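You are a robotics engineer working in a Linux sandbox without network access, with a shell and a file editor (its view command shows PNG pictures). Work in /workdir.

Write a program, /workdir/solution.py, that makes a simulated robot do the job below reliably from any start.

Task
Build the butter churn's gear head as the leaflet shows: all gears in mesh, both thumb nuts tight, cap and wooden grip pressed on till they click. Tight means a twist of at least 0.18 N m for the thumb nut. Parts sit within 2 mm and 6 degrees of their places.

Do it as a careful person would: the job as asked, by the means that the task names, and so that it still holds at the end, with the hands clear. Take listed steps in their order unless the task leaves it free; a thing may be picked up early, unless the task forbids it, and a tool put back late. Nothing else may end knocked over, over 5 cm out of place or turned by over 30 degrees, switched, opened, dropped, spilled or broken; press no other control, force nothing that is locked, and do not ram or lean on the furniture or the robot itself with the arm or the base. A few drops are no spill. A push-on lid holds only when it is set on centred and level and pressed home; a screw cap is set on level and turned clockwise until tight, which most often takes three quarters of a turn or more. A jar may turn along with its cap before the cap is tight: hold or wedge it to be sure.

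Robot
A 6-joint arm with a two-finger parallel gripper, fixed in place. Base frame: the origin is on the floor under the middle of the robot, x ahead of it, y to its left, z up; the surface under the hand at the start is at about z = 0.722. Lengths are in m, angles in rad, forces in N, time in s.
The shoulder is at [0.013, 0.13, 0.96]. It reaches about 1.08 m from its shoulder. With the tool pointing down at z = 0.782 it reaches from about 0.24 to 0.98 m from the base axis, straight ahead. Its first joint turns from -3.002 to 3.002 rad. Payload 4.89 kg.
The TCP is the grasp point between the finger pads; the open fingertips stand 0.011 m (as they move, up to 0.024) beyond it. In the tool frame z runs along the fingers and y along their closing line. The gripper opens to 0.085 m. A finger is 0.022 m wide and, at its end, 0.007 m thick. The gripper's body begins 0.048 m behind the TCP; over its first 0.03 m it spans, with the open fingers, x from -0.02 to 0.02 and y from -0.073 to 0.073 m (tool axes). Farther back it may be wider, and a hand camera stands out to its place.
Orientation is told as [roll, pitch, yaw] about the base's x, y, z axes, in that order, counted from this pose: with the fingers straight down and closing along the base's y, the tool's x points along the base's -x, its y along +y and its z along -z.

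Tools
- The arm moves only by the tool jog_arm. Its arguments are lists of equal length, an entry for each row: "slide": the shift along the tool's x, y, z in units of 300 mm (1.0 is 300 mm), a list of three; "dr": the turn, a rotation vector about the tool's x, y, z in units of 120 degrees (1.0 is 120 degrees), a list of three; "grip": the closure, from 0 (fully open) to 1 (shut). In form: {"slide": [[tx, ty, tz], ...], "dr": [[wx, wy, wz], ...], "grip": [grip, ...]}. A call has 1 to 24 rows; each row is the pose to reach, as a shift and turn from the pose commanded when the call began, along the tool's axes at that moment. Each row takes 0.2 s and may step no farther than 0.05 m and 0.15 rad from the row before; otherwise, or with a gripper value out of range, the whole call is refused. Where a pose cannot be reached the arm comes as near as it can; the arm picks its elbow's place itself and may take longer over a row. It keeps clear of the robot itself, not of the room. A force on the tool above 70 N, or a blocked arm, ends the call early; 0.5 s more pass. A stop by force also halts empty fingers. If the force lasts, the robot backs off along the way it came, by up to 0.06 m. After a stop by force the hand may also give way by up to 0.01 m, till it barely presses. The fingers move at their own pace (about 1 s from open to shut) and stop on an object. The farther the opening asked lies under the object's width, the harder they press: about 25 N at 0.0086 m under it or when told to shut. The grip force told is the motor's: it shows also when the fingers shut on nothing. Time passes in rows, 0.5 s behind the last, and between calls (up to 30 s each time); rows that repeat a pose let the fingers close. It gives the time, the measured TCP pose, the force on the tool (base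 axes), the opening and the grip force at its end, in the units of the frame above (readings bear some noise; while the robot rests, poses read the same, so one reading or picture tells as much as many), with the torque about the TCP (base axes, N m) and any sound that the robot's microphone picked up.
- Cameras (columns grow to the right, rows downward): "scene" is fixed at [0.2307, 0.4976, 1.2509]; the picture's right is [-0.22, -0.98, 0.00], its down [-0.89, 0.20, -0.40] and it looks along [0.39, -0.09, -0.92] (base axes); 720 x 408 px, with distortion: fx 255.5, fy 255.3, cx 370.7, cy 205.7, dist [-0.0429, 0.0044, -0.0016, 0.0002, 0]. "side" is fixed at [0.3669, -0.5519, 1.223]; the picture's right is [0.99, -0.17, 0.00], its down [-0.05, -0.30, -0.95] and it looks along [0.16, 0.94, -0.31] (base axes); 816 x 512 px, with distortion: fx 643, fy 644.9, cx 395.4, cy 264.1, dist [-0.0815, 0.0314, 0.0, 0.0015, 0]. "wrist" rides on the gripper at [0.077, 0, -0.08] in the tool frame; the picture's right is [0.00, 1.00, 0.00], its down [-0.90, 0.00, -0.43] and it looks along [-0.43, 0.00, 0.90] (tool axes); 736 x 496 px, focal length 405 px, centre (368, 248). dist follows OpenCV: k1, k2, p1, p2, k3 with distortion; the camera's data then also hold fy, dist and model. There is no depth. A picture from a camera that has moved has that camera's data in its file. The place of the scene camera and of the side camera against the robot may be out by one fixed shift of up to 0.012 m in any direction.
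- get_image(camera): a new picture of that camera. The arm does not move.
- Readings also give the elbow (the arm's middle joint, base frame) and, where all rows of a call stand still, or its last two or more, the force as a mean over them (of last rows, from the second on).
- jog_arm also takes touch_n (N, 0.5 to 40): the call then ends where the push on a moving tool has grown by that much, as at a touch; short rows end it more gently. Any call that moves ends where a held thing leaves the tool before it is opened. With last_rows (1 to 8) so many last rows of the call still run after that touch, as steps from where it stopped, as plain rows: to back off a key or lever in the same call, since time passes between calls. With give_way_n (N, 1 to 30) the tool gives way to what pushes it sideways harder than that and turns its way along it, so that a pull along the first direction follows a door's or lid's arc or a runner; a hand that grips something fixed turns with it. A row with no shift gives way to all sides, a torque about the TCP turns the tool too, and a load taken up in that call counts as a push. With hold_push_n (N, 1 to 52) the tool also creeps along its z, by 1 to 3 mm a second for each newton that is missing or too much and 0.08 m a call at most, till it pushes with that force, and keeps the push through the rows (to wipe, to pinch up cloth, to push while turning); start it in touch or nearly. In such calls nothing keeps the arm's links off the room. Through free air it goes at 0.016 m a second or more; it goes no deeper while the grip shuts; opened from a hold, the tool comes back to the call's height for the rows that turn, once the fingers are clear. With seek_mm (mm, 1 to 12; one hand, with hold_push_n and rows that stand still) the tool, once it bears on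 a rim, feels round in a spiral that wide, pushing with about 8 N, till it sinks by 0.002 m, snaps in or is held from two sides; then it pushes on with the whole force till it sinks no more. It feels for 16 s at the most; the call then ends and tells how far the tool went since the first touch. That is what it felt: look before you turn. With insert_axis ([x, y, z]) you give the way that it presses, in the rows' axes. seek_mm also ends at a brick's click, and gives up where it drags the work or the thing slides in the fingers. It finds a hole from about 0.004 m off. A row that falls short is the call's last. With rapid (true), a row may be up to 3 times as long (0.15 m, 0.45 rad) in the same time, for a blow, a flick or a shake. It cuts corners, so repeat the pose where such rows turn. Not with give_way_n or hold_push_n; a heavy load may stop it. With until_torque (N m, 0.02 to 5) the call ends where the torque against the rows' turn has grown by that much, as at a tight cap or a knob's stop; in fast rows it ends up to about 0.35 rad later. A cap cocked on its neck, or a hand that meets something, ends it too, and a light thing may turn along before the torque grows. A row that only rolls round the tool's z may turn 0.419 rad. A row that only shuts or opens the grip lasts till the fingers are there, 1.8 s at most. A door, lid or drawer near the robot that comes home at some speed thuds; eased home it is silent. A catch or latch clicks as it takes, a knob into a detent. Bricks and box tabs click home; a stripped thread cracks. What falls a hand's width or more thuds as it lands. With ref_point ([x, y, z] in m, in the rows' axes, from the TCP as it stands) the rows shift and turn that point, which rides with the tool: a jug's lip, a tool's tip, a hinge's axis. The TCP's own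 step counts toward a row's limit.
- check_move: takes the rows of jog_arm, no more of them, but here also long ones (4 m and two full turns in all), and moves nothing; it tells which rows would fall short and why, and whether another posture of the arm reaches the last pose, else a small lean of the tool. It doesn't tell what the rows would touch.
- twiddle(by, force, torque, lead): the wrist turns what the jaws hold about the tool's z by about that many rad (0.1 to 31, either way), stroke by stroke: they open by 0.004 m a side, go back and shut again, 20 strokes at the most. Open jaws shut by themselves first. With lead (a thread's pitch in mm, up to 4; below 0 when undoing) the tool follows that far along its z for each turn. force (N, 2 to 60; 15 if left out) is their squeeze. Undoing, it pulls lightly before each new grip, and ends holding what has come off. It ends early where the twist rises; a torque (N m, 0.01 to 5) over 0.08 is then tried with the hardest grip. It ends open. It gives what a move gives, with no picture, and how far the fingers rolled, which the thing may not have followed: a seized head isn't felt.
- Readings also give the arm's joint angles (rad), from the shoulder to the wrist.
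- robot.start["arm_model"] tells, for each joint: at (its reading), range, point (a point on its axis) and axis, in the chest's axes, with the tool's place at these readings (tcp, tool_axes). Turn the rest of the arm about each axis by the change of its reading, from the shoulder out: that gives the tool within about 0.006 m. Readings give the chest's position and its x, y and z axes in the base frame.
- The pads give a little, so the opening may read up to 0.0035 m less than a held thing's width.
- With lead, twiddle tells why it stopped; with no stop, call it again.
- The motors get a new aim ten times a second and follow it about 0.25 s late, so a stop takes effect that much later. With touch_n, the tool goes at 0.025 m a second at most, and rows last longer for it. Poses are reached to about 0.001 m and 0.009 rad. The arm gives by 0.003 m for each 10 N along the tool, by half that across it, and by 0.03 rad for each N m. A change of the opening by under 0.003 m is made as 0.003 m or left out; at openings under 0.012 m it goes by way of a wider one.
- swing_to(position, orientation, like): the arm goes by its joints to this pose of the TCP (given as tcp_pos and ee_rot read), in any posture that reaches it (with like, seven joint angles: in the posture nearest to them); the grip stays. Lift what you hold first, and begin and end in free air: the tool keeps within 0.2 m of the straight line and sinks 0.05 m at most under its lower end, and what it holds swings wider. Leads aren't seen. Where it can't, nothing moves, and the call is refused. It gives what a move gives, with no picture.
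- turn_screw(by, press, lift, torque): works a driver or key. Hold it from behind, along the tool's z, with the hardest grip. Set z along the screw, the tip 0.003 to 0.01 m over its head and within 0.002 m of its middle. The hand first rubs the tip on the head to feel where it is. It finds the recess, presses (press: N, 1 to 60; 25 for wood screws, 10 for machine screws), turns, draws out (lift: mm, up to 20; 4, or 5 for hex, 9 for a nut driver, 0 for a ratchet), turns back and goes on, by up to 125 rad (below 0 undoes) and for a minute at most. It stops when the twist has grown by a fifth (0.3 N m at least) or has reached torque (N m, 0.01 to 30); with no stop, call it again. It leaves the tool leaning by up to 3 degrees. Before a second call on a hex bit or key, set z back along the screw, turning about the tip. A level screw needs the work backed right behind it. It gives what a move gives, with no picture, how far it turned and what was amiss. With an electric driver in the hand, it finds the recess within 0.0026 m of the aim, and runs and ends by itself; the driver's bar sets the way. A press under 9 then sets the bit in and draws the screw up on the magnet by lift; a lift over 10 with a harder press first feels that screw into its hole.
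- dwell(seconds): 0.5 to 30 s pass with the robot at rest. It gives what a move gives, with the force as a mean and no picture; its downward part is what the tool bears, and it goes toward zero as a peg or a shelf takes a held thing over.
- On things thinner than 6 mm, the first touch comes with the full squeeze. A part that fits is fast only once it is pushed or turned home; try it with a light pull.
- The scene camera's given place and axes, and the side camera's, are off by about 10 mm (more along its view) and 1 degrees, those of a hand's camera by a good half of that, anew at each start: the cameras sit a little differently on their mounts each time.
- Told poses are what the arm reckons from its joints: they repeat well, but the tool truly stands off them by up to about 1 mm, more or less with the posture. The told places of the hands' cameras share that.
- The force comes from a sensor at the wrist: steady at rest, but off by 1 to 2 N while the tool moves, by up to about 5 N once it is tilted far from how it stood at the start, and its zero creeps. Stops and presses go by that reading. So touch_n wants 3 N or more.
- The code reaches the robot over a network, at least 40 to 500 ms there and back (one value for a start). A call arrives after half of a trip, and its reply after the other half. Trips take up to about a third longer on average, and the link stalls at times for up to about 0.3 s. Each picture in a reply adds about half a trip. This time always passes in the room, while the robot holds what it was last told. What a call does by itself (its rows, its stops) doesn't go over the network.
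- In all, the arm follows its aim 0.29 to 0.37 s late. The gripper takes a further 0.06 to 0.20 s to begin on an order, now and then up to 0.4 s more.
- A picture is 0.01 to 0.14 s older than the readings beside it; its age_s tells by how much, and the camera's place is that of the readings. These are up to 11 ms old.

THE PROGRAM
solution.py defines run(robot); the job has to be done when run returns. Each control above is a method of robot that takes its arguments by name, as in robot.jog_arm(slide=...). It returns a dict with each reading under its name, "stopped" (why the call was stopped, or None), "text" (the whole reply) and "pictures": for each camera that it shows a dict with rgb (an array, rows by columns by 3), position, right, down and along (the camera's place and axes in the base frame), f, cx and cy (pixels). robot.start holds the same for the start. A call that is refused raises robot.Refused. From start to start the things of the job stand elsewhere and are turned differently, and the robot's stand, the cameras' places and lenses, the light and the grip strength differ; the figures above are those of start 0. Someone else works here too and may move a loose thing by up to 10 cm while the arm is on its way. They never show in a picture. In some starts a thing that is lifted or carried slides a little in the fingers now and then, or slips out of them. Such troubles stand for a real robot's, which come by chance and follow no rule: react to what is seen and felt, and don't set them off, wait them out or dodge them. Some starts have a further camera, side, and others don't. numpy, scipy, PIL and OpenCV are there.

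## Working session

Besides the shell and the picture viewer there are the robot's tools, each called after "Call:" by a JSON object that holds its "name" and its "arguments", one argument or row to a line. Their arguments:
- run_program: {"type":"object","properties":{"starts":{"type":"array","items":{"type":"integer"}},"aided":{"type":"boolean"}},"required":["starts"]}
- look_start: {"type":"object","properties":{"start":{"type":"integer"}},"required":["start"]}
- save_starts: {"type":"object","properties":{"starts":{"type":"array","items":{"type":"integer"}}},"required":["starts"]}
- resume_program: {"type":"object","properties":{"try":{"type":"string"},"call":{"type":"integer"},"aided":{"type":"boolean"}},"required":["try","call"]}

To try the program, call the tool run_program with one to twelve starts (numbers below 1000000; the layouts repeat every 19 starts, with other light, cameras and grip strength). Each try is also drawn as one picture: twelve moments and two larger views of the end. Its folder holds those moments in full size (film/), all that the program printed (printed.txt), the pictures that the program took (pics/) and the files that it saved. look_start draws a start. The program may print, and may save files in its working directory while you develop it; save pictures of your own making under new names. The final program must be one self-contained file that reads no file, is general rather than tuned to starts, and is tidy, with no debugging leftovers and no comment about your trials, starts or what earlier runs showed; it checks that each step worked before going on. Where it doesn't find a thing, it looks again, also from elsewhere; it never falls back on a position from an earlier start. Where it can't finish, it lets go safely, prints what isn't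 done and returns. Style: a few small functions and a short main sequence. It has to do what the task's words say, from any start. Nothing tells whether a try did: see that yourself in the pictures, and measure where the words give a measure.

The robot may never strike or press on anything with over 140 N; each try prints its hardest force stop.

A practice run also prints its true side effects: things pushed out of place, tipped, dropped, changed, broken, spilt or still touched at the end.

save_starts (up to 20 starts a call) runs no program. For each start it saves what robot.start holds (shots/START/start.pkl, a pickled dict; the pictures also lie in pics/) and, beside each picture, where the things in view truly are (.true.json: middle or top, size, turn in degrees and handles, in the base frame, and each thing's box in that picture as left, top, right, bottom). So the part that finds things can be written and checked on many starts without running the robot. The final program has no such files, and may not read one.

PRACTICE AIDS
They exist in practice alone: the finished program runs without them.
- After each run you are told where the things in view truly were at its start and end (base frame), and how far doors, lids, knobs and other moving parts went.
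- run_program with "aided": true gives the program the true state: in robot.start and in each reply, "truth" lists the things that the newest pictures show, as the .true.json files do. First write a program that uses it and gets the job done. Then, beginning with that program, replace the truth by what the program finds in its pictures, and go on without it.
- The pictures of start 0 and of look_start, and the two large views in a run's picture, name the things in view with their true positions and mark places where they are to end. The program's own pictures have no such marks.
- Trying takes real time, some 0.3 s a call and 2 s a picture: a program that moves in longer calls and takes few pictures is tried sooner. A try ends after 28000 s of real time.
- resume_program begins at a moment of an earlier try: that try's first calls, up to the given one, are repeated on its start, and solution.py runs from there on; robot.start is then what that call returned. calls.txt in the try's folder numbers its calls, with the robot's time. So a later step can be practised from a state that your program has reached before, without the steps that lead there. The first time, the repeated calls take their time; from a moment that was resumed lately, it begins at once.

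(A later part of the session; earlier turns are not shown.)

View /workdir/pics/t.png

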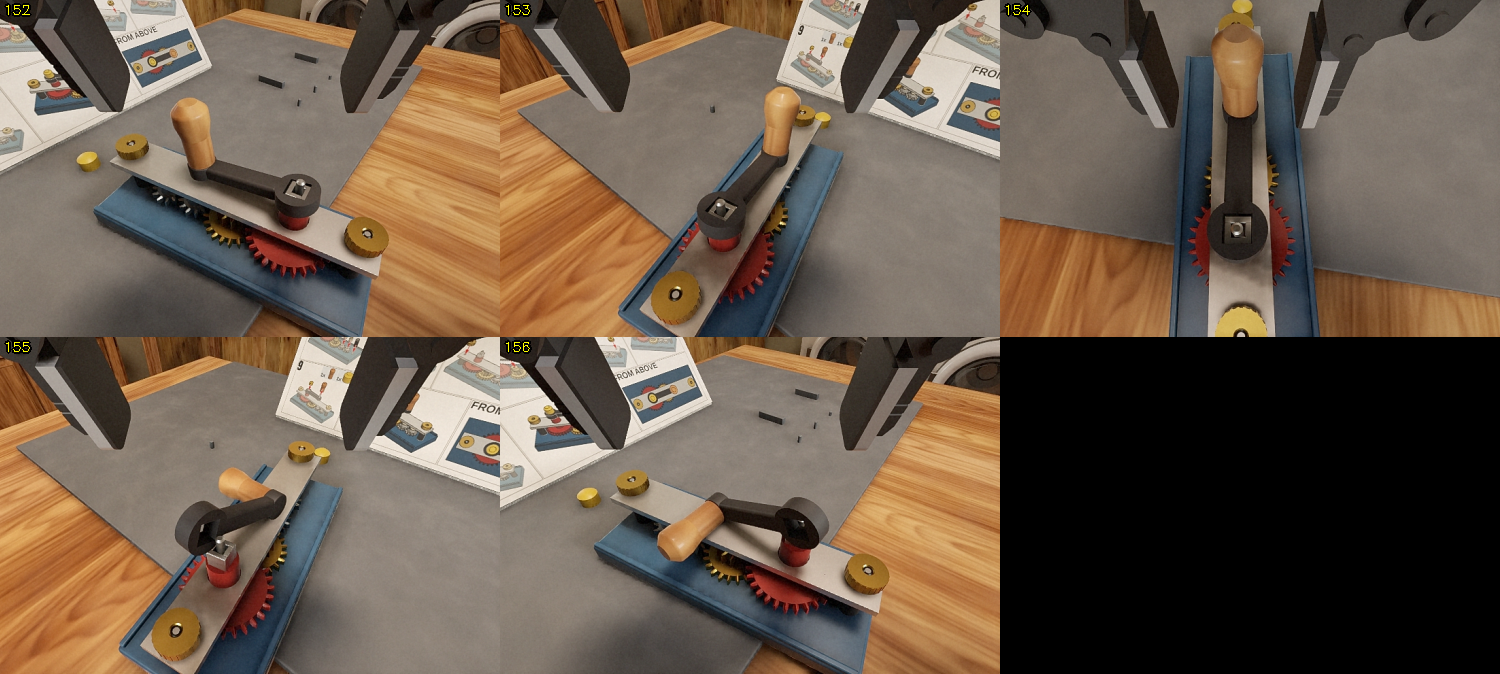

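```bash
cd /workdir && wc -l src/*.py && cat src/a_geometry.py src/b_shapes.py
```

```text
  102 src/a_geometry.py
  249 src/b_shapes.py
  192 src/c_vision.py
  104 src/d_arm.py
  260 src/e_bench.py
  165 src/f_parts.py
   82 src/g_grasp.py
  344 src/h_work.py
 1498 total
"""Assembles the butter churn's gear head with the hand camera and the wrist's force sensor.

Lengths are in mm and angles in rad. A pose is a 4 x 4 matrix. A part's origin is the middle of
its underside, with z along its bore; the case's x runs along its pins, towards the pinions.
"""
import re
from collections import Counter
from contextlib import suppress
from dataclasses import dataclass
from functools import cache, cached_property
from itertools import cycle, product

import cv2
import numpy as np
from scipy.linalg import block_diag
from scipy.optimize import least_squares
from scipy.spatial.distance import cdist
from scipy.spatial.transform import Rotation

X, Y, Z = np.eye(3)
TABLE = 722.0
BORE = 4.12                                         # the radius of a bore at its chamfer
WIDE_OPEN, EMPTY = 85.3, 5                          # openings of the gripper
FULL_STRETCH = 811
TIGHT = 0.25                                        # N m
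LEVEL = np.array([1, 1, 1e-3, 1e-5, 1e-5, 0.004])   # doubt in the pose of a thing that stands level
DOWN = np.diag([-1.0, 1.0, -1.0])


class Trouble(Exception):
    """A step went wrong in a way that a fresh look and another try may mend."""


# ---------------------------------------------------------------- poses

def unit(v):
    return v / (np.linalg.norm(v, axis=-1, keepdims=True) + 1e-12)


def turn(rotvec):
    return Rotation.from_rotvec(rotvec).as_matrix()


def frame(place=(0, 0, 0), axes=np.eye(3)):
    pose = np.eye(4)
    pose[:3, :3], pose[:3, 3] = axes, place
    return pose


def spin(angle, axis=Z):
    return frame(axes=turn(axis * angle))


def inv(pose):
    return frame(-pose[:3, :3].T @ pose[:3, 3], pose[:3, :3].T)


def apply(pose, points):
    return points @ pose[:3, :3].T + pose[:3, 3]


def nudge(pose, step):
    """The pose after a shift and a turn (six numbers) along its own axes."""
    return pose @ frame(step[:3], turn(step[3:]))


def between(first, second):
    """The step that nudges the first pose into the second."""
    step = inv(first) @ second
    return np.r_[step[:3, 3], Rotation.from_matrix(step[:3, :3]).as_rotvec()]


def swing(start, end):
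    """The rotation vector of the shortest turn from one direction to another."""
    axis = np.cross(start, end)
    return unit(axis) * np.arctan2(np.linalg.norm(axis), start @ end)


def angle_between(a, b):
    return np.arccos(np.clip(unit(a) @ unit(b), -1, 1))


def heading_of(point):
    return np.arctan2(point[1], point[0])


def wrap(angle, period=2 * np.pi):
    return (angle + period / 2) % period - period / 2


def span(reach, step):
    return np.arange(-round(reach / step), round(reach / step) + 1) * step


def circle(count):
    return np.arange(count) * 2 * np.pi / count


def grid(*axes):
    return np.stack(np.meshgrid(*axes, indexing="ij"), -1).reshape(-1, len(axes))


# ---------------------------------------------------------------- shapes

class Shape:
    """A body of cones and boxes that stand along z, with the edges that a camera can see."""

    def __init__(self, pitch=2.0):
        self.pitch, self.cones, self.boxes, self.flanks = pitch, [], [], []
        self.points = self.tangents = self.skin = np.zeros((0, 3))

    def spread(self, length, least=2):
        count = max(least, round(length / self.pitch))
        return (np.arange(count) + 0.5) / count

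    def edge(self, points, tangents):
        self.points = np.vstack([self.points, points])
        self.tangents = np.vstack([self.tangents, np.broadcast_to(tangents, points.shape)])
        return self

    def line(self, a, b):
        way = np.subtract(b, a)
        return self.edge(a + np.outer(self.spread(np.linalg.norm(way)), way), unit(way))

    def ring(self, z, r, x=0.0):
        a = 2 * np.pi * self.spread(2 * np.pi * r, 14)
        return self.edge(np.c_[x + r * np.cos(a), r * np.sin(a), z + 0 * a],
                         np.c_[-np.sin(a), np.cos(a), 0 * a])

    def square(self, z, half):
        corners = [(half, half, z), (-half, half, z), (-half, -half, z), (half, -half, z)]
        for k in range(4):
            self.line(corners[k - 1], corners[k])
        return self

    def gear(self, teeth):
        """Adds a wheel with pointed teeth."""
        root, tip = 1.25 * teeth - 3.1, 1.25 * teeth + 2.4
        for angle, side, z in grid(circle(teeth), (-1, 1), (1.5, 6.5)):
            self.line(*apply(spin(angle), np.array([(root + 0.4, 2.2 * side, z), (tip, 0.9 * side, z)])))
        return self.block((0, root), (8, root)).block((2, tip + 0.2), (6, tip + 0.2)).ring(8, root).ring(0, root).ring(0, BORE)

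    def lathe(self, *profile, x=0.0, rings=True, flanks=True):
        """Adds a turned body, given as pairs of height and radius."""
        for (z0, r0), (z1, r1) in zip(profile, profile[1:]):
            self.cones.append((x, z0, r0, z1, r1))
            if flanks:
                self.flanks.append(self.cones[-1])
            k, a = grid(np.linspace(0, 1, int((z1 - z0) / 5) + 2), circle(int(1.5 * r0) + 4)).T
            r = r0 + (r1 - r0) * k
            self.skin = np.vstack([self.skin, np.c_[x + r * np.cos(a), r * np.sin(a), z0 + (z1 - z0) * k]])
        for z, r in profile if rings else ():
            self.ring(z, r, x)
        return self

    def block(self, *profile, x=0.0):
        """Adds a turned body that has no clear outline."""
        return self.lathe(*profile, x=x, rings=False, flanks=False)

    def box(self, low, high, edges=True):
        low, high = np.minimum(low, high), np.maximum(low, high)
        self.boxes.append(((low + high) / 2, (high - low) / 2))
        cells = grid(*(np.linspace(a, b, int((b - a) / 8) + 2) for a, b in zip(low, high)))
        self.skin = np.vstack([self.skin, cells[((cells == low) | (cells == high)).any(1)]])
        for corner in grid(*zip(low, high)) if edges else ():
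            for k in np.flatnonzero(corner == low):
                self.line(corner, np.where(np.arange(3) == k, high, corner))
        return self

    @cached_property
    def corners(self):
        return np.vstack([middle + half * grid(*[(-1, 1)] * 3) for middle, half in self.boxes])

    def outline(self, eye):
        """Points and tangents of the edges and of the round flanks as seen from the eye."""
        points, tangents = [self.points], [self.tangents]
        for x, z0, r0, z1, r1 in self.flanks:
            slope, k = (r1 - r0) / (z1 - z0), self.spread(z1 - z0, 1)
            cosine = (r0 + slope * (eye[2] - z0)) / max(np.hypot(eye[0] - x, eye[1]), 1e-6)
            for side in (-1, 1) if abs(cosine) < 1 else ():
                a, r = np.arctan2(eye[1], eye[0] - x) + side * np.arccos(cosine), r0 + (r1 - r0) * k
                points.append(np.c_[x + r * np.cos(a), r * np.sin(a), z0 + (z1 - z0) * k])
                tangents.append(np.tile(unit(np.r_[slope * np.cos(a), slope * np.sin(a), 1]), (len(k), 1)))
        return np.vstack(points), np.vstack(tangents)

    def distance(self, points):
        """Roughly how far each point is from the body; below zero inside it."""
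        x, y, z = np.moveaxis(points.astype(np.float32), -1, 0)
        gap = np.full(x.shape, 1e3, np.float32)
        for cx, z0, r0, z1, r1 in self.cones:
            radial = np.hypot(x - cx, y) - r0 - (r1 - r0) * np.clip((z - z0) / (z1 - z0), 0, 1)
            gap = np.minimum(gap, np.maximum(radial, np.maximum(z0 - z, z - z1)))
        for (cx, cy, cz), (hx, hy, hz) in self.boxes:
            gap = np.minimum(gap, np.maximum(np.maximum(abs(x - cx) - hx, abs(y - cy) - hy), abs(z - cz) - hz))
        return gap

    def hides(self, points, eye, margin=-0.02):
        """Which of the points the body hides from the eye."""
        middle, reach = (self.skin.min(0) + self.skin.max(0)) / 2, np.linalg.norm(np.ptp(self.skin, axis=0)) / 2
        way = unit(eye - points)
        steps = np.maximum(((middle - points) * way).sum(1) - reach, 0)[:, None] + np.r_[0.6, 1.5, 3:min(2 * reach, 200):2.5]
        return (self.distance(points[:, None] + way[:, None] * steps[..., None]) < margin).any(1)


class Group(Shape):
    """Several things taken as one body."""

    def __init__(self, things):
        self.members = [(thing.kind.shape, thing.pose, inv(thing.pose)) for thing in things]
        self.boxes = things[0].kind.shape.boxes
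        self.points = np.vstack([apply(pose, shape.points) for shape, pose, _ in self.members])
        self.skin = np.vstack([apply(pose, shape.skin) for shape, pose, _ in self.members])

    def outline(self, eye):
        outlines = [(pose, *shape.outline(apply(back, eye))) for shape, pose, back in self.members]
        return (np.vstack([apply(pose, points) for pose, points, _ in outlines]),
                np.vstack([tangents @ pose[:3, :3].T for pose, _, tangents in outlines]))

    def distance(self, points):
        return np.min([shape.distance(apply(back, points)) for shape, _, back in self.members], axis=0)


def finger_length(opening):
    """How far the fingertips stand beyond the TCP."""
    return np.sqrt(57.15 ** 2 - (opening / 2 - 5) ** 2) - 32.1


@cache
def hand_shape(opening, play=0):
    """The gripper with its camera, in the tool's frame; each finger may move outwards by the play."""
    hand, tip, inner, y = Shape(), finger_length(opening), opening / 2, opening / 2 + play
    for s in (-1, 1):
        hand.box((-11, s * inner, tip - 38), (11, s * (y + 7), tip), False)
        hand.box((-8, s * inner, tip - 45), (8, s * (y + 14), tip - 6), False)
        hand.box((-14, s * inner, -48), (14, s * (y + 18), tip - 34), False)
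        hand.box((-14, s * inner, -48), (14, s * min(y + 36, 73), tip - 44), False)
    hand.box((-20, -73, -80), (20, 73, -48), False)
    hand.box((-58, -25, -108), (104, 25, -68), False)
    return hand.block((-240, 42), (-78, 42))


def pad_shape(opening):
    """The light side faces of the finger pads, which the camera always sees."""
    pads, tip = Shape(), finger_length(opening)
    for s in (-1, 1):
        inner, outer = s * (opening / 2 + 1.75), s * (opening / 2 + 6.85)
        corners = [(11, inner, tip - 36.9), (11, inner, tip - 2.3), (11, outer, tip - 2.3), (11, outer, tip - 36.9)]
        for k in range(4):
            pads.line(corners[k - 1], corners[k])
    return pads.box((0, 0, 0), (1, 1, 1), False)


PLATE = 21.0
STUD_A, AXLE, PIN_3, PIN_4, PIN_5, STUD_B = -104.9, -52.9, -2.5, 40.3, 70.6, 104.9
PIN_TOPS = {STUD_A: 71.5, AXLE: 99.2, PIN_3: 51.5, PIN_4: 51.5, PIN_5: 51.5, STUD_B: 71.5}
CRANK_ARM = 82.0
GRIP_ON_CRANK = frame((CRANK_ARM, 0, 11.7))


def case_shape():
    case = Shape().box((-125, -52, 0), (125, 52, PLATE), False)
    for x, top in PIN_TOPS.items():
        case.lathe((PLATE, 3), (top - 1, 3), x=x).block((top - 1, 3), (top, 2), x=x)
    return case


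def board_shape():
    """The work board with its pegs and the two blocks that the bridge lies on."""
    board = Shape(6).box((-470, -260, 0), (470, 260, 9))
    for x in (223, 353):
        board.box((x - 6, -83, 9), (x + 6, -37, 21), False)
    for x, y in (-232, -72), (187, -132), (242, -132), (302, -132), (362, -132):
        board.box((x - 3, y - 3, 9), (x + 3, y + 3, 19), False)
    board.skin = np.vstack([board.points, board.skin[board.skin[:, 2] > 9]])
    return board


def tube(radius, height):
    return Shape().lathe((0, radius), (height, radius)).ring(height, BORE).ring(0, BORE)


@dataclass(eq=False)
class Kind:
    name: str
    shape: Shape
    width: float = 0      # across the place where it is gripped
    band: tuple = ()      # the heights between which the pads may bear
    colour: tuple = ()    # as View.colours tells it
    ways: int = 0         # in how many turns it can be gripped; 0 for any
    teeth: int = 0

    @cached_property
    def size(self):
        return np.ptp(self.shape.skin, axis=0)

    @cached_property
    def middle(self):
        return self.shape.skin.min(0) + self.size / 2


BOARD = Kind("work board", board_shape())
LEAFLET = Kind("leaflet", Shape().box((-213, 0, 0), (213, 8, 302), False))
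LEAFLET_ON_BOARD = frame((0, 64, 9)) @ spin(-0.47, X)
BRIDGE_ON_BOARD = frame((290, -60, 21))
CASE = Kind("gear case", case_shape())
BUSH = Kind("wide bush", tube(11, 11), 22, (0, 11), (-0.2, -0.65, 0.6))
COLLAR = Kind("collar", tube(8, 14), 16, (0, 14), (0.45, -0.03, 0.03))
PILLAR = Kind("pillar", tube(9, 32), 18, (0, 32), (-1.25, 0.02, 0))
PINION = Kind("pinion", Shape().gear(12).lathe((8, 9), (17, 9)).ring(17, BORE), 18, (8, 17), (-0.2, 0.03, 0.05), teeth=12)
DOUBLE = Kind("double gear", Shape().gear(22).block((8, 17.4), (22, 17.4)).lathe((22, 10), (31, 10)).ring(31, BORE),
              20, (22, 31), (-0.9, 0.4, 1.15), teeth=22)
DRIVE = Kind("drive gear", Shape().gear(28).lathe((8, 11.3), (44.5, 11.3)).box((-7.3, -7.3, 44.5), (7.3, 7.3, 57))
             .square(57, 3.7), 14.6, (44, 57), (-0.75, 1.3, 0.2), 4, 28)
BRIDGE = Kind("bridge", Shape(3).box((-119, -19, 0), (119, 19, 6)).ring(6, 3.5, STUD_A).ring(6, 3.5, STUD_B)
              .ring(6, 12.1, AXLE), 38, (0, 6), (0.25, 0.03, 0.05), 2)
NUT = Kind("thumb nut", Shape().lathe((0, 6.7), (5, 6.7)).lathe((5, 13.5), (14, 13.5)).ring(14, BORE).ring(0, BORE),
           27, (5, 14), (-0.7, 0.32, 1.03))
CRANK = Kind("crank", Shape().lathe((0, 16), (12, 16)).square(12, 7.8).box((12, -8.5, 0), (74, 8.5, 10.5))
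             .lathe((0, 11.7), (11.7, 11.7), x=CRANK_ARM).lathe((11.7, 4), (35, 4), x=CRANK_ARM),
             17, (0, 10.5), (-0.85, 0.07, 0.04), 2)
CAP = Kind("axle cap", Shape().lathe((0, 11), (12.5, 11)).lathe((12.5, 11), (17, 5), rings=False).ring(0, BORE),
           22, (0, 12.5), (0.15, 0.08, 0.95))
GRIP = Kind("wooden grip", Shape().lathe((0, 10.8), (25, 10.7), (35.5, 13.3), (45.5, 13.4), (52, 7), rings=False)
            .ring(0, 10.8).ring(0, 4.4).ring(45.5, 13.4).ring(52, 7), 26.8, (35.5, 45.5), (0, 0.33, 0.54))
GLINT_OF_BRASS = (0.2, 0, 0.38)
TUBES = BUSH, COLLAR, PILLAR
KIT = [DRIVE, DOUBLE, CRANK, GRIP, BUSH, CAP, NUT, NUT, COLLAR, COLLAR, BRIDGE, PINION, PINION, PILLAR, PILLAR]


@dataclass(eq=False)
class Thing:
    kind: Kind
    pose: np.ndarray
    held: bool = False    # then the pose counts from the tool

    def pose_at(self, tool):
        return tool @ self.pose if self.held else self.pose

    @property
    def middle(self):
        return apply(self.pose, self.kind.middle)

    def moved(self, change):
        return Thing(self.kind, change @ self.pose)

    def overlaps(self, other):
        return other.kind.shape.distance(apply(inv(other.pose), self.middle[None])).min() < 3

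    @property
    def tilt(self):
        return angle_between(self.pose[:3, 2], Z)
```

```bash
cd /workdir && cat src/c_vision.py src/d_arm.py
```

```text
# ---------------------------------------------------------------- pictures

class Camera:
    """The hand camera: its lens and its pose in the tool's frame."""

    def __init__(self, picture, tool):
        left, _, right = np.linalg.svd(np.c_[picture["right"], picture["down"], picture["along"]])
        self.pose = self.told = inv(tool) @ frame(1000 * np.array(picture["position"]), left @ right)
        self.focal, self.centre = picture["f"], np.array([picture["cx"], picture["cy"]])

    def pixels(self, points):
        return points[..., :2] / np.maximum(points[..., 2:], 1) * self.focal + self.centre


class View:
    """A picture from the hand camera, prepared for finding edges."""

    def __init__(self, rgb, camera, tool, opening):
        self.rgb, self.camera, self.tool, self.opening = rgb, camera, tool, opening
        r, g, b = np.moveaxis(rgb.astype(np.float32), 2, 0)
        self.tones = cv2.GaussianBlur(np.dstack([(r + g + b) / 3, 0.8 * (r - g), 0.4 * (r + g) - 0.8 * b]), (0, 0), 0.7)
        gx, gy = (cv2.Sobel(self.tones, -1, k, 1 - k, scale=1 / 8) for k in (1, 0))
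        xx, yy, xy = (gx * gx).sum(2), (gy * gy).sum(2), (gx * gy).sum(2)
        weight = 1 / (xx + yy + (0.03 * (self.tones[..., 0] + 30)) ** 2)
        self.grain = cv2.GaussianBlur(np.dstack([(xx - yy) * weight, 2 * xy * weight]), (0, 0), 0.6)
        self.energy = (xx + yy) * weight
        self.covered = np.pad(np.zeros(np.subtract(r.shape, 6), np.uint8), 3, constant_values=1)
        for corners in hand_shape(round(opening)).corners.reshape(-1, 8, 3)[:9]:
            self.covered |= self.mask(apply(tool, corners))
        self.ignored, self.grey = self.covered, np.full(3, 128.0)

    @property
    def pose(self):
        return self.tool @ self.camera.pose

    def mask(self, corners):
        """The pixels that a convex body takes up."""
        seen, mask = apply(inv(self.pose), corners), np.zeros(self.rgb.shape[:2], np.uint8)
        if (seen[:, 2] > 20).any():
            hull = cv2.convexHull(self.camera.pixels(seen[seen[:, 2] > 20]).round().astype(np.int32))
            cv2.polylines(cv2.fillConvexPoly(mask, hull, 1), [hull], True, 1, 3)
        return mask

    def ignore(self, thing):
        """Keeps the thing's pixels out of searches for other things."""
        self.ignored = self.ignored | self.mask(apply(thing.pose_at(self.tool), thing.kind.shape.skin))
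        return self

    def project(self, points):
        return self.camera.pixels(apply(inv(self.pose), points))

    def shows(self, pixels):
        return self.sample(self.covered, pixels.reshape(1, -1, 2))[0] == 0

    @cached_property
    def colours(self):
        """Logarithms of lightness, of red over green and of green over blue, all zero for the view's grey."""
        logs = np.log((self.rgb + 4.0) / (self.grey + 4))
        return (logs @ np.array([[1 / 3, 1, 0], [1 / 3, -1, 1], [1 / 3, 0, -1]])).astype(np.float32)

    def warmth(self):
        """High on wood, near zero on grey and low on the blue case."""
        return self.colours[..., 1:].sum(2)

    def busyness(self):
        """High where edges of all directions meet, as on teeth and holes."""
        blurred = cv2.GaussianBlur(np.dstack([self.energy, self.grain]), (0, 0), 6)
        return blurred[..., 0] - np.hypot(blurred[..., 1], blurred[..., 2])

    def sample(self, image, pixels):
        return cv2.remap(image, pixels.astype(np.float32), None, cv2.INTER_LINEAR, borderMode=cv2.BORDER_REPLICATE)

    def edges(self, thing, others=()):
        """The thing's edge points that this view shows, with their pixels and normals."""
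        pose, shape = thing.pose_at(self.tool), thing.kind.shape
        to_camera = inv(self.pose) @ pose
        eye = inv(to_camera)[:3, 3]
        points, tangents = shape.outline(eye)
        seen = apply(to_camera, points)
        pixels = self.camera.pixels(seen)
        way = self.camera.pixels(seen + 0.05 * tangents @ to_camera[:3, :3].T) - pixels
        keep = np.linalg.norm(way, axis=1) * seen[:, 2] > 0.0125 * self.camera.focal
        keep = np.flatnonzero(keep & (self.shows(pixels) | (thing.kind.name == "pads")))
        keep = keep[~shape.hides(points[keep], eye)]
        for other in others:
            to_other = inv(other.pose_at(self.tool)) @ pose
            keep = keep[~other.kind.shape.hides(apply(to_other, points[keep]), apply(to_other, eye), 0.5)]
        return points[keep], pixels[keep], unit(way[keep, ::-1] * (-1, 1))

    def nearest_edge(self, pixels, normals, reach):
        """Offset along each normal of the likeliest edge in the picture, and its strength."""
        steps = span(np.ceil(reach) + 1.5, 0.5)
        line = pixels[:, None] + normals[:, None] * steps[:, None]
        tones = sum(self.sample(self.tones, line + k * normals[:, None, ::-1] * (1, -1)) for k in (-1.2, 0, 1.2)) / 3
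        slope = np.linalg.norm(tones[:, 2:] - tones[:, :-2], axis=2)
        before, here, after = slope[:, :-2], slope[:, 1:-1], slope[:, 2:]
        strength = here / (here + 0.05 * (tones[:, 2:-2, 0] + 30)) * ((here >= before) & (here > after))
        best = np.arange(len(pixels)), np.argmax(strength * np.exp(-0.5 * (steps[2:-2] / reach) ** 2), axis=1)
        fine = (before - after)[best] / ((before - 2 * here + after)[best] - 1e-6)
        return steps[2:-2][best[1]] + 0.25 * np.clip(fine, -1, 1), strength[best]

    def pulls(self, thing, reach, others):
        """For each edge point: how it moves with the thing and with the camera, its offset and strength."""
        points, pixels, normals = self.edges(thing, others)
        if not len(points):
            return np.zeros((0, 14))
        to_camera = inv(self.pose) @ thing.pose_at(self.tool)
        seen = apply(to_camera, points)
        rate = np.c_[normals, -(normals * seen[:, :2]).sum(1) / seen[:, 2]] * self.camera.focal / seen[:, 2:]
        own = rate @ to_camera[:3, :3]
        return np.column_stack([own, np.cross(points, own), -rate, -np.cross(seen, rate),
                                *self.nearest_edge(pixels, normals, reach)])


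def level_grid(centre, reach, step, height):
    axis = span(reach, step)
    return (grid(axis, axis, [height]) + (*centre[:2], 0)).reshape(len(axis), -1, 3)


def top_view(views, images, points):
    """The mean of the views' images at the given points; zero where no view shows them."""
    total = count = 0
    for view, image in zip(views, images):
        pixels = view.project(points)
        shown = view.sample(view.ignored, pixels) == 0
        total, count = total + view.sample(image, pixels).T * shown.T, count + shown.T
    return (total / np.maximum(count, 1)).T.astype(np.float32)


def rectangles(plan, points, half, yaws=span(np.pi / 2, 0.025)):
    """Yields the rectangles within which the plan is higher than round them, with that contrast, best first."""
    step = points[0, 1, 1] - points[0, 0, 1]
    cells, best, best_yaw = span(np.hypot(*half) + 5 * step, step), np.full(plan.shape, -1.0), np.zeros(plan.shape)
    for yaw in yaws:
        gap = (abs(grid(cells, cells) @ turn(Z * yaw)[:2, :2]) - half).max(1).reshape(len(cells), -1)
        inside, outside = abs(gap + 2.5 * step) <= 2.5 * step, abs(gap - 2.5 * step) < 2.5 * step
        score = cv2.filter2D(plan, -1, inside / inside.sum() - outside / outside.sum(), borderType=cv2.BORDER_CONSTANT)
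        best_yaw[score > best], best = yaw, np.maximum(best, score)
    while True:
        peak = np.unravel_index(best.argmax(), best.shape)
        yield best[peak], frame(points[peak], turn(Z * best_yaw[peak]))
        best[np.linalg.norm(points - points[peak], axis=2) < max(16, 0.3 * half[0])] = -1


def support(thing, views, shifts=np.zeros((1, 3)), others=()):
    """How well the pictures' edges back the thing's outline after each shift (in its parent's axes)."""
    total, count = np.zeros(len(shifts)), 0
    for view in views:
        points, _, normals = view.edges(thing, others)
        if not len(points):
            continue
        doubled = (normals @ (1, 1j)) ** 2
        rarity = 1 / (3.2 + 4 * (doubled * doubled.mean().conj()).real + (doubled ** 2 * (doubled ** 2).mean().conj()).real)
        doubled *= rarity / rarity.mean()    # all directions count alike, so that one long edge proves little
        to_camera, count = inv(view.camera.pose if thing.held else view.pose), count + len(points)
        for k in range(0, len(shifts), 2000):
            seen = apply(to_camera @ thing.pose, points) + (shifts[k:k + 2000] @ to_camera[:3, :3].T)[:, None]
            grain = view.sample(view.grain, view.camera.pixels(seen.astype(np.float32)))
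            total[k:k + 2000] += grain[..., 0] @ doubled.real + grain[..., 1] @ doubled.imag
    return total / max(count, 30, 0.1 * len(views) * len(thing.kind.shape.points))


def refine(things, views, doubts, reaches=(4, 3, 2, 1.5, 1.5), others=(), camera_doubt=None, priors=None):
    """Moves the things, and with camera_doubt the camera too, till their outlines lie on the pictures' edges."""
    camera, priors = views[0].camera, priors or [thing.pose for thing in things]
    stiffness = np.concatenate([*doubts, camera_doubt or [1e-6] * 6]) ** -2.0
    for reach in reaches:
        pulls = [np.vstack([view.pulls(thing, reach, others) for view in views]) for thing in things]
        table = np.vstack(pulls)
        rates = np.c_[block_diag(*(p[:, :6] for p in pulls)), table[:, 6:12]]
        drift = [between(prior, thing.pose) for prior, thing in zip(priors, things)]
        drift = np.concatenate([*drift, between(camera.told, camera.pose) * bool(camera_doubt)])
        step = np.zeros(len(drift))
        for _ in range(4):
            weight = (table[:, 13] / (1 + ((table[:, 12] - rates @ step) / (0.3 * reach)) ** 2)) ** 2
            step = np.linalg.solve(rates.T @ (rates * weight[:, None]) + np.diag(stiffness),
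                                   rates.T @ (weight * table[:, 12]) - stiffness * drift)
        for thing, part in zip(things, step.reshape(-1, 6)):
            thing.pose = nudge(thing.pose, part)
        if camera_doubt:
            camera.pose = nudge(camera.pose, step[-6:])


def slide(thing, views, shifts, turns=(np.eye(4),), others=()):
    """Moves the thing to the best backed of the given shifts and turns, and returns that support."""
    trials = [Thing(thing.kind, thing.pose @ change, thing.held) for change in turns]
    scores = np.array([support(trial, views, shifts, others) for trial in trials])
    best_turn, best_shift = np.unravel_index(scores.argmax(), scores.shape)
    thing.pose = frame(shifts[best_shift]) @ trials[best_turn].pose
    return scores.max()


# ---------------------------------------------------------------- the arm

def tool_axes(yaw, pitch=0.0):
    """Fingers down and turned by yaw; a pitch below zero swings them away from the camera."""
    return turn(Z * yaw) @ turn(Y * pitch) @ DOWN


def lean_and_yaw(pose):
    lean = swing(-Z, pose[:3, 2])
    level = turn(-lean) @ pose[:3, :3] @ DOWN
    return lean, np.arctan2(level[1, 0], level[0, 0])


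def posture(pose):
    """The arm's stretch, its last joint's angle and the middles of its wrist joints for a tool pose."""
    shoulder = np.array([60, 0, 960])
    wrist = pose[:3, 3] - 241.8 * pose[:3, 2] - shoulder
    heading = np.arctan2(wrist[1], wrist[0]) - np.arcsin(133.9 / max(np.hypot(*wrist[:2]), 134))
    across = np.array([-np.sin(heading), np.cos(heading), 0])
    back = unit(np.cross(across, pose[:3, 2]))
    forearm = wrist + 99.7 * back - 133.9 * across
    joints = shoulder + np.array([wrist, wrist + 99.7 * back, forearm])
    return np.linalg.norm(forearm), np.arctan2(-back @ pose[:3, 1], back @ pose[:3, 0]), joints


def reachable(pose):
    stretch, roll, _ = posture(pose)
    return 250 < stretch <= FULL_STRETCH and abs(roll) < 2.95


def raised(tool, height):
    """The tool's pose lifted to that height, and drawn in as far as the arm's reach demands."""
    tool = frame(Z * (height - tool[2, 3])) @ tool
    while posture(tool)[0] > FULL_STRETCH and np.hypot(*tool[:2, 3]) > 400:
        tool = frame(-5 * unit(tool[:3, 3] * (1, 1, 0))) @ tool
    return tool


def backed(tool, distance):
    return tool @ frame(-distance * Z)


class Arm:
    """Moves the tool to poses in the base frame and takes pictures."""

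    def __init__(self, robot):
        self.robot, self.closure, self.latched = robot, 0.0, False
        self.read(robot.start)
        self.aim = self.pose
        self.camera = Camera(robot.start["pictures"]["wrist"], self.pose)

    def read(self, reply):
        self.reply, self.opening = reply, 1000 * reply["gripper_width"]
        self.pose = frame(1000 * np.array(reply["tcp_pos"]), Rotation.from_euler("xyz", reply["ee_rot"]).as_matrix() @ DOWN)
        for sound in re.findall("snap|click|pop", str(reply.get("heard"))):
            self.latched = sound != "pop"

    def follow(self, path, **options):
        """Runs through the poses; returns False if the move ended early."""
        for first in range(0, len(path), 24):
            steps = np.array([between(self.aim, pose) for pose in path[first:first + 24]])
            self.read(self.robot.jog_arm(slide=(steps[:, :3] / 300).tolist(), dr=(steps[:, 3:] / np.radians(120)).tolist(),
                                         grip=[self.closure] * len(steps), **options))
            self.aim = path[first:first + 24][-1]
            if self.reply["stopped"] or "hold_push_n" in options or np.linalg.norm(between(self.aim, self.pose)[:3]) > 4:
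                self.aim = self.pose
                return False
        return True

    def path(self, start, goal, step=40.0):
        """Poses along a straight line, turning the way round that the last joint allows."""
        (lean, yaw), (end_lean, end_yaw) = lean_and_yaw(start), lean_and_yaw(goal)
        roll = posture(start)[1] - posture(goal)[1]
        change, way = roll + wrap(end_yaw - yaw - roll), goal[:3, 3] - start[:3, 3]
        count = int(max(np.linalg.norm(way) / step, (abs(change) + np.linalg.norm(end_lean - lean)) / 0.14)) + 1
        return [frame(start[:3, 3] + k * way, turn(lean + k * (end_lean - lean)) @ tool_axes(yaw + k * change))
                for k in np.arange(1, count + 1) / count]

    def move(self, *goals, step=40.0, **options):
        legs = [self.path(a, b, step) for a, b in zip((self.aim, *goals), goals)]
        return self.follow(sum(legs, []) + [goals[-1]], **options)

    def go(self, *goals, **options):
        """A move that should meet nothing."""
        if not self.move(*goals, **options):
            raise Trouble(f"the arm stopped on its way ({self.reply['stopped'] or 'out of reach'})")

    def rise(self, height):
        self.move(raised(self.aim, max(height, self.aim[2, 3])), step=20)

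    def set_opening(self, opening):
        self.closure = float(np.clip(1 - opening / WIDE_OPEN, 0, 1))
        self.follow([self.aim] * 2)

    def look(self):
        reply = self.robot.get_image(camera="wrist")
        return View(reply["pictures"]["wrist"]["rgb"], self.camera, self.pose, self.opening)

    def viewpoint(self, target, yaw, pitch, distance):
        """The tool pose that has the target straight before the camera."""
        axes = tool_axes(yaw, pitch)
        return frame(target - axes @ apply(self.camera.pose, Z * distance), axes)
```

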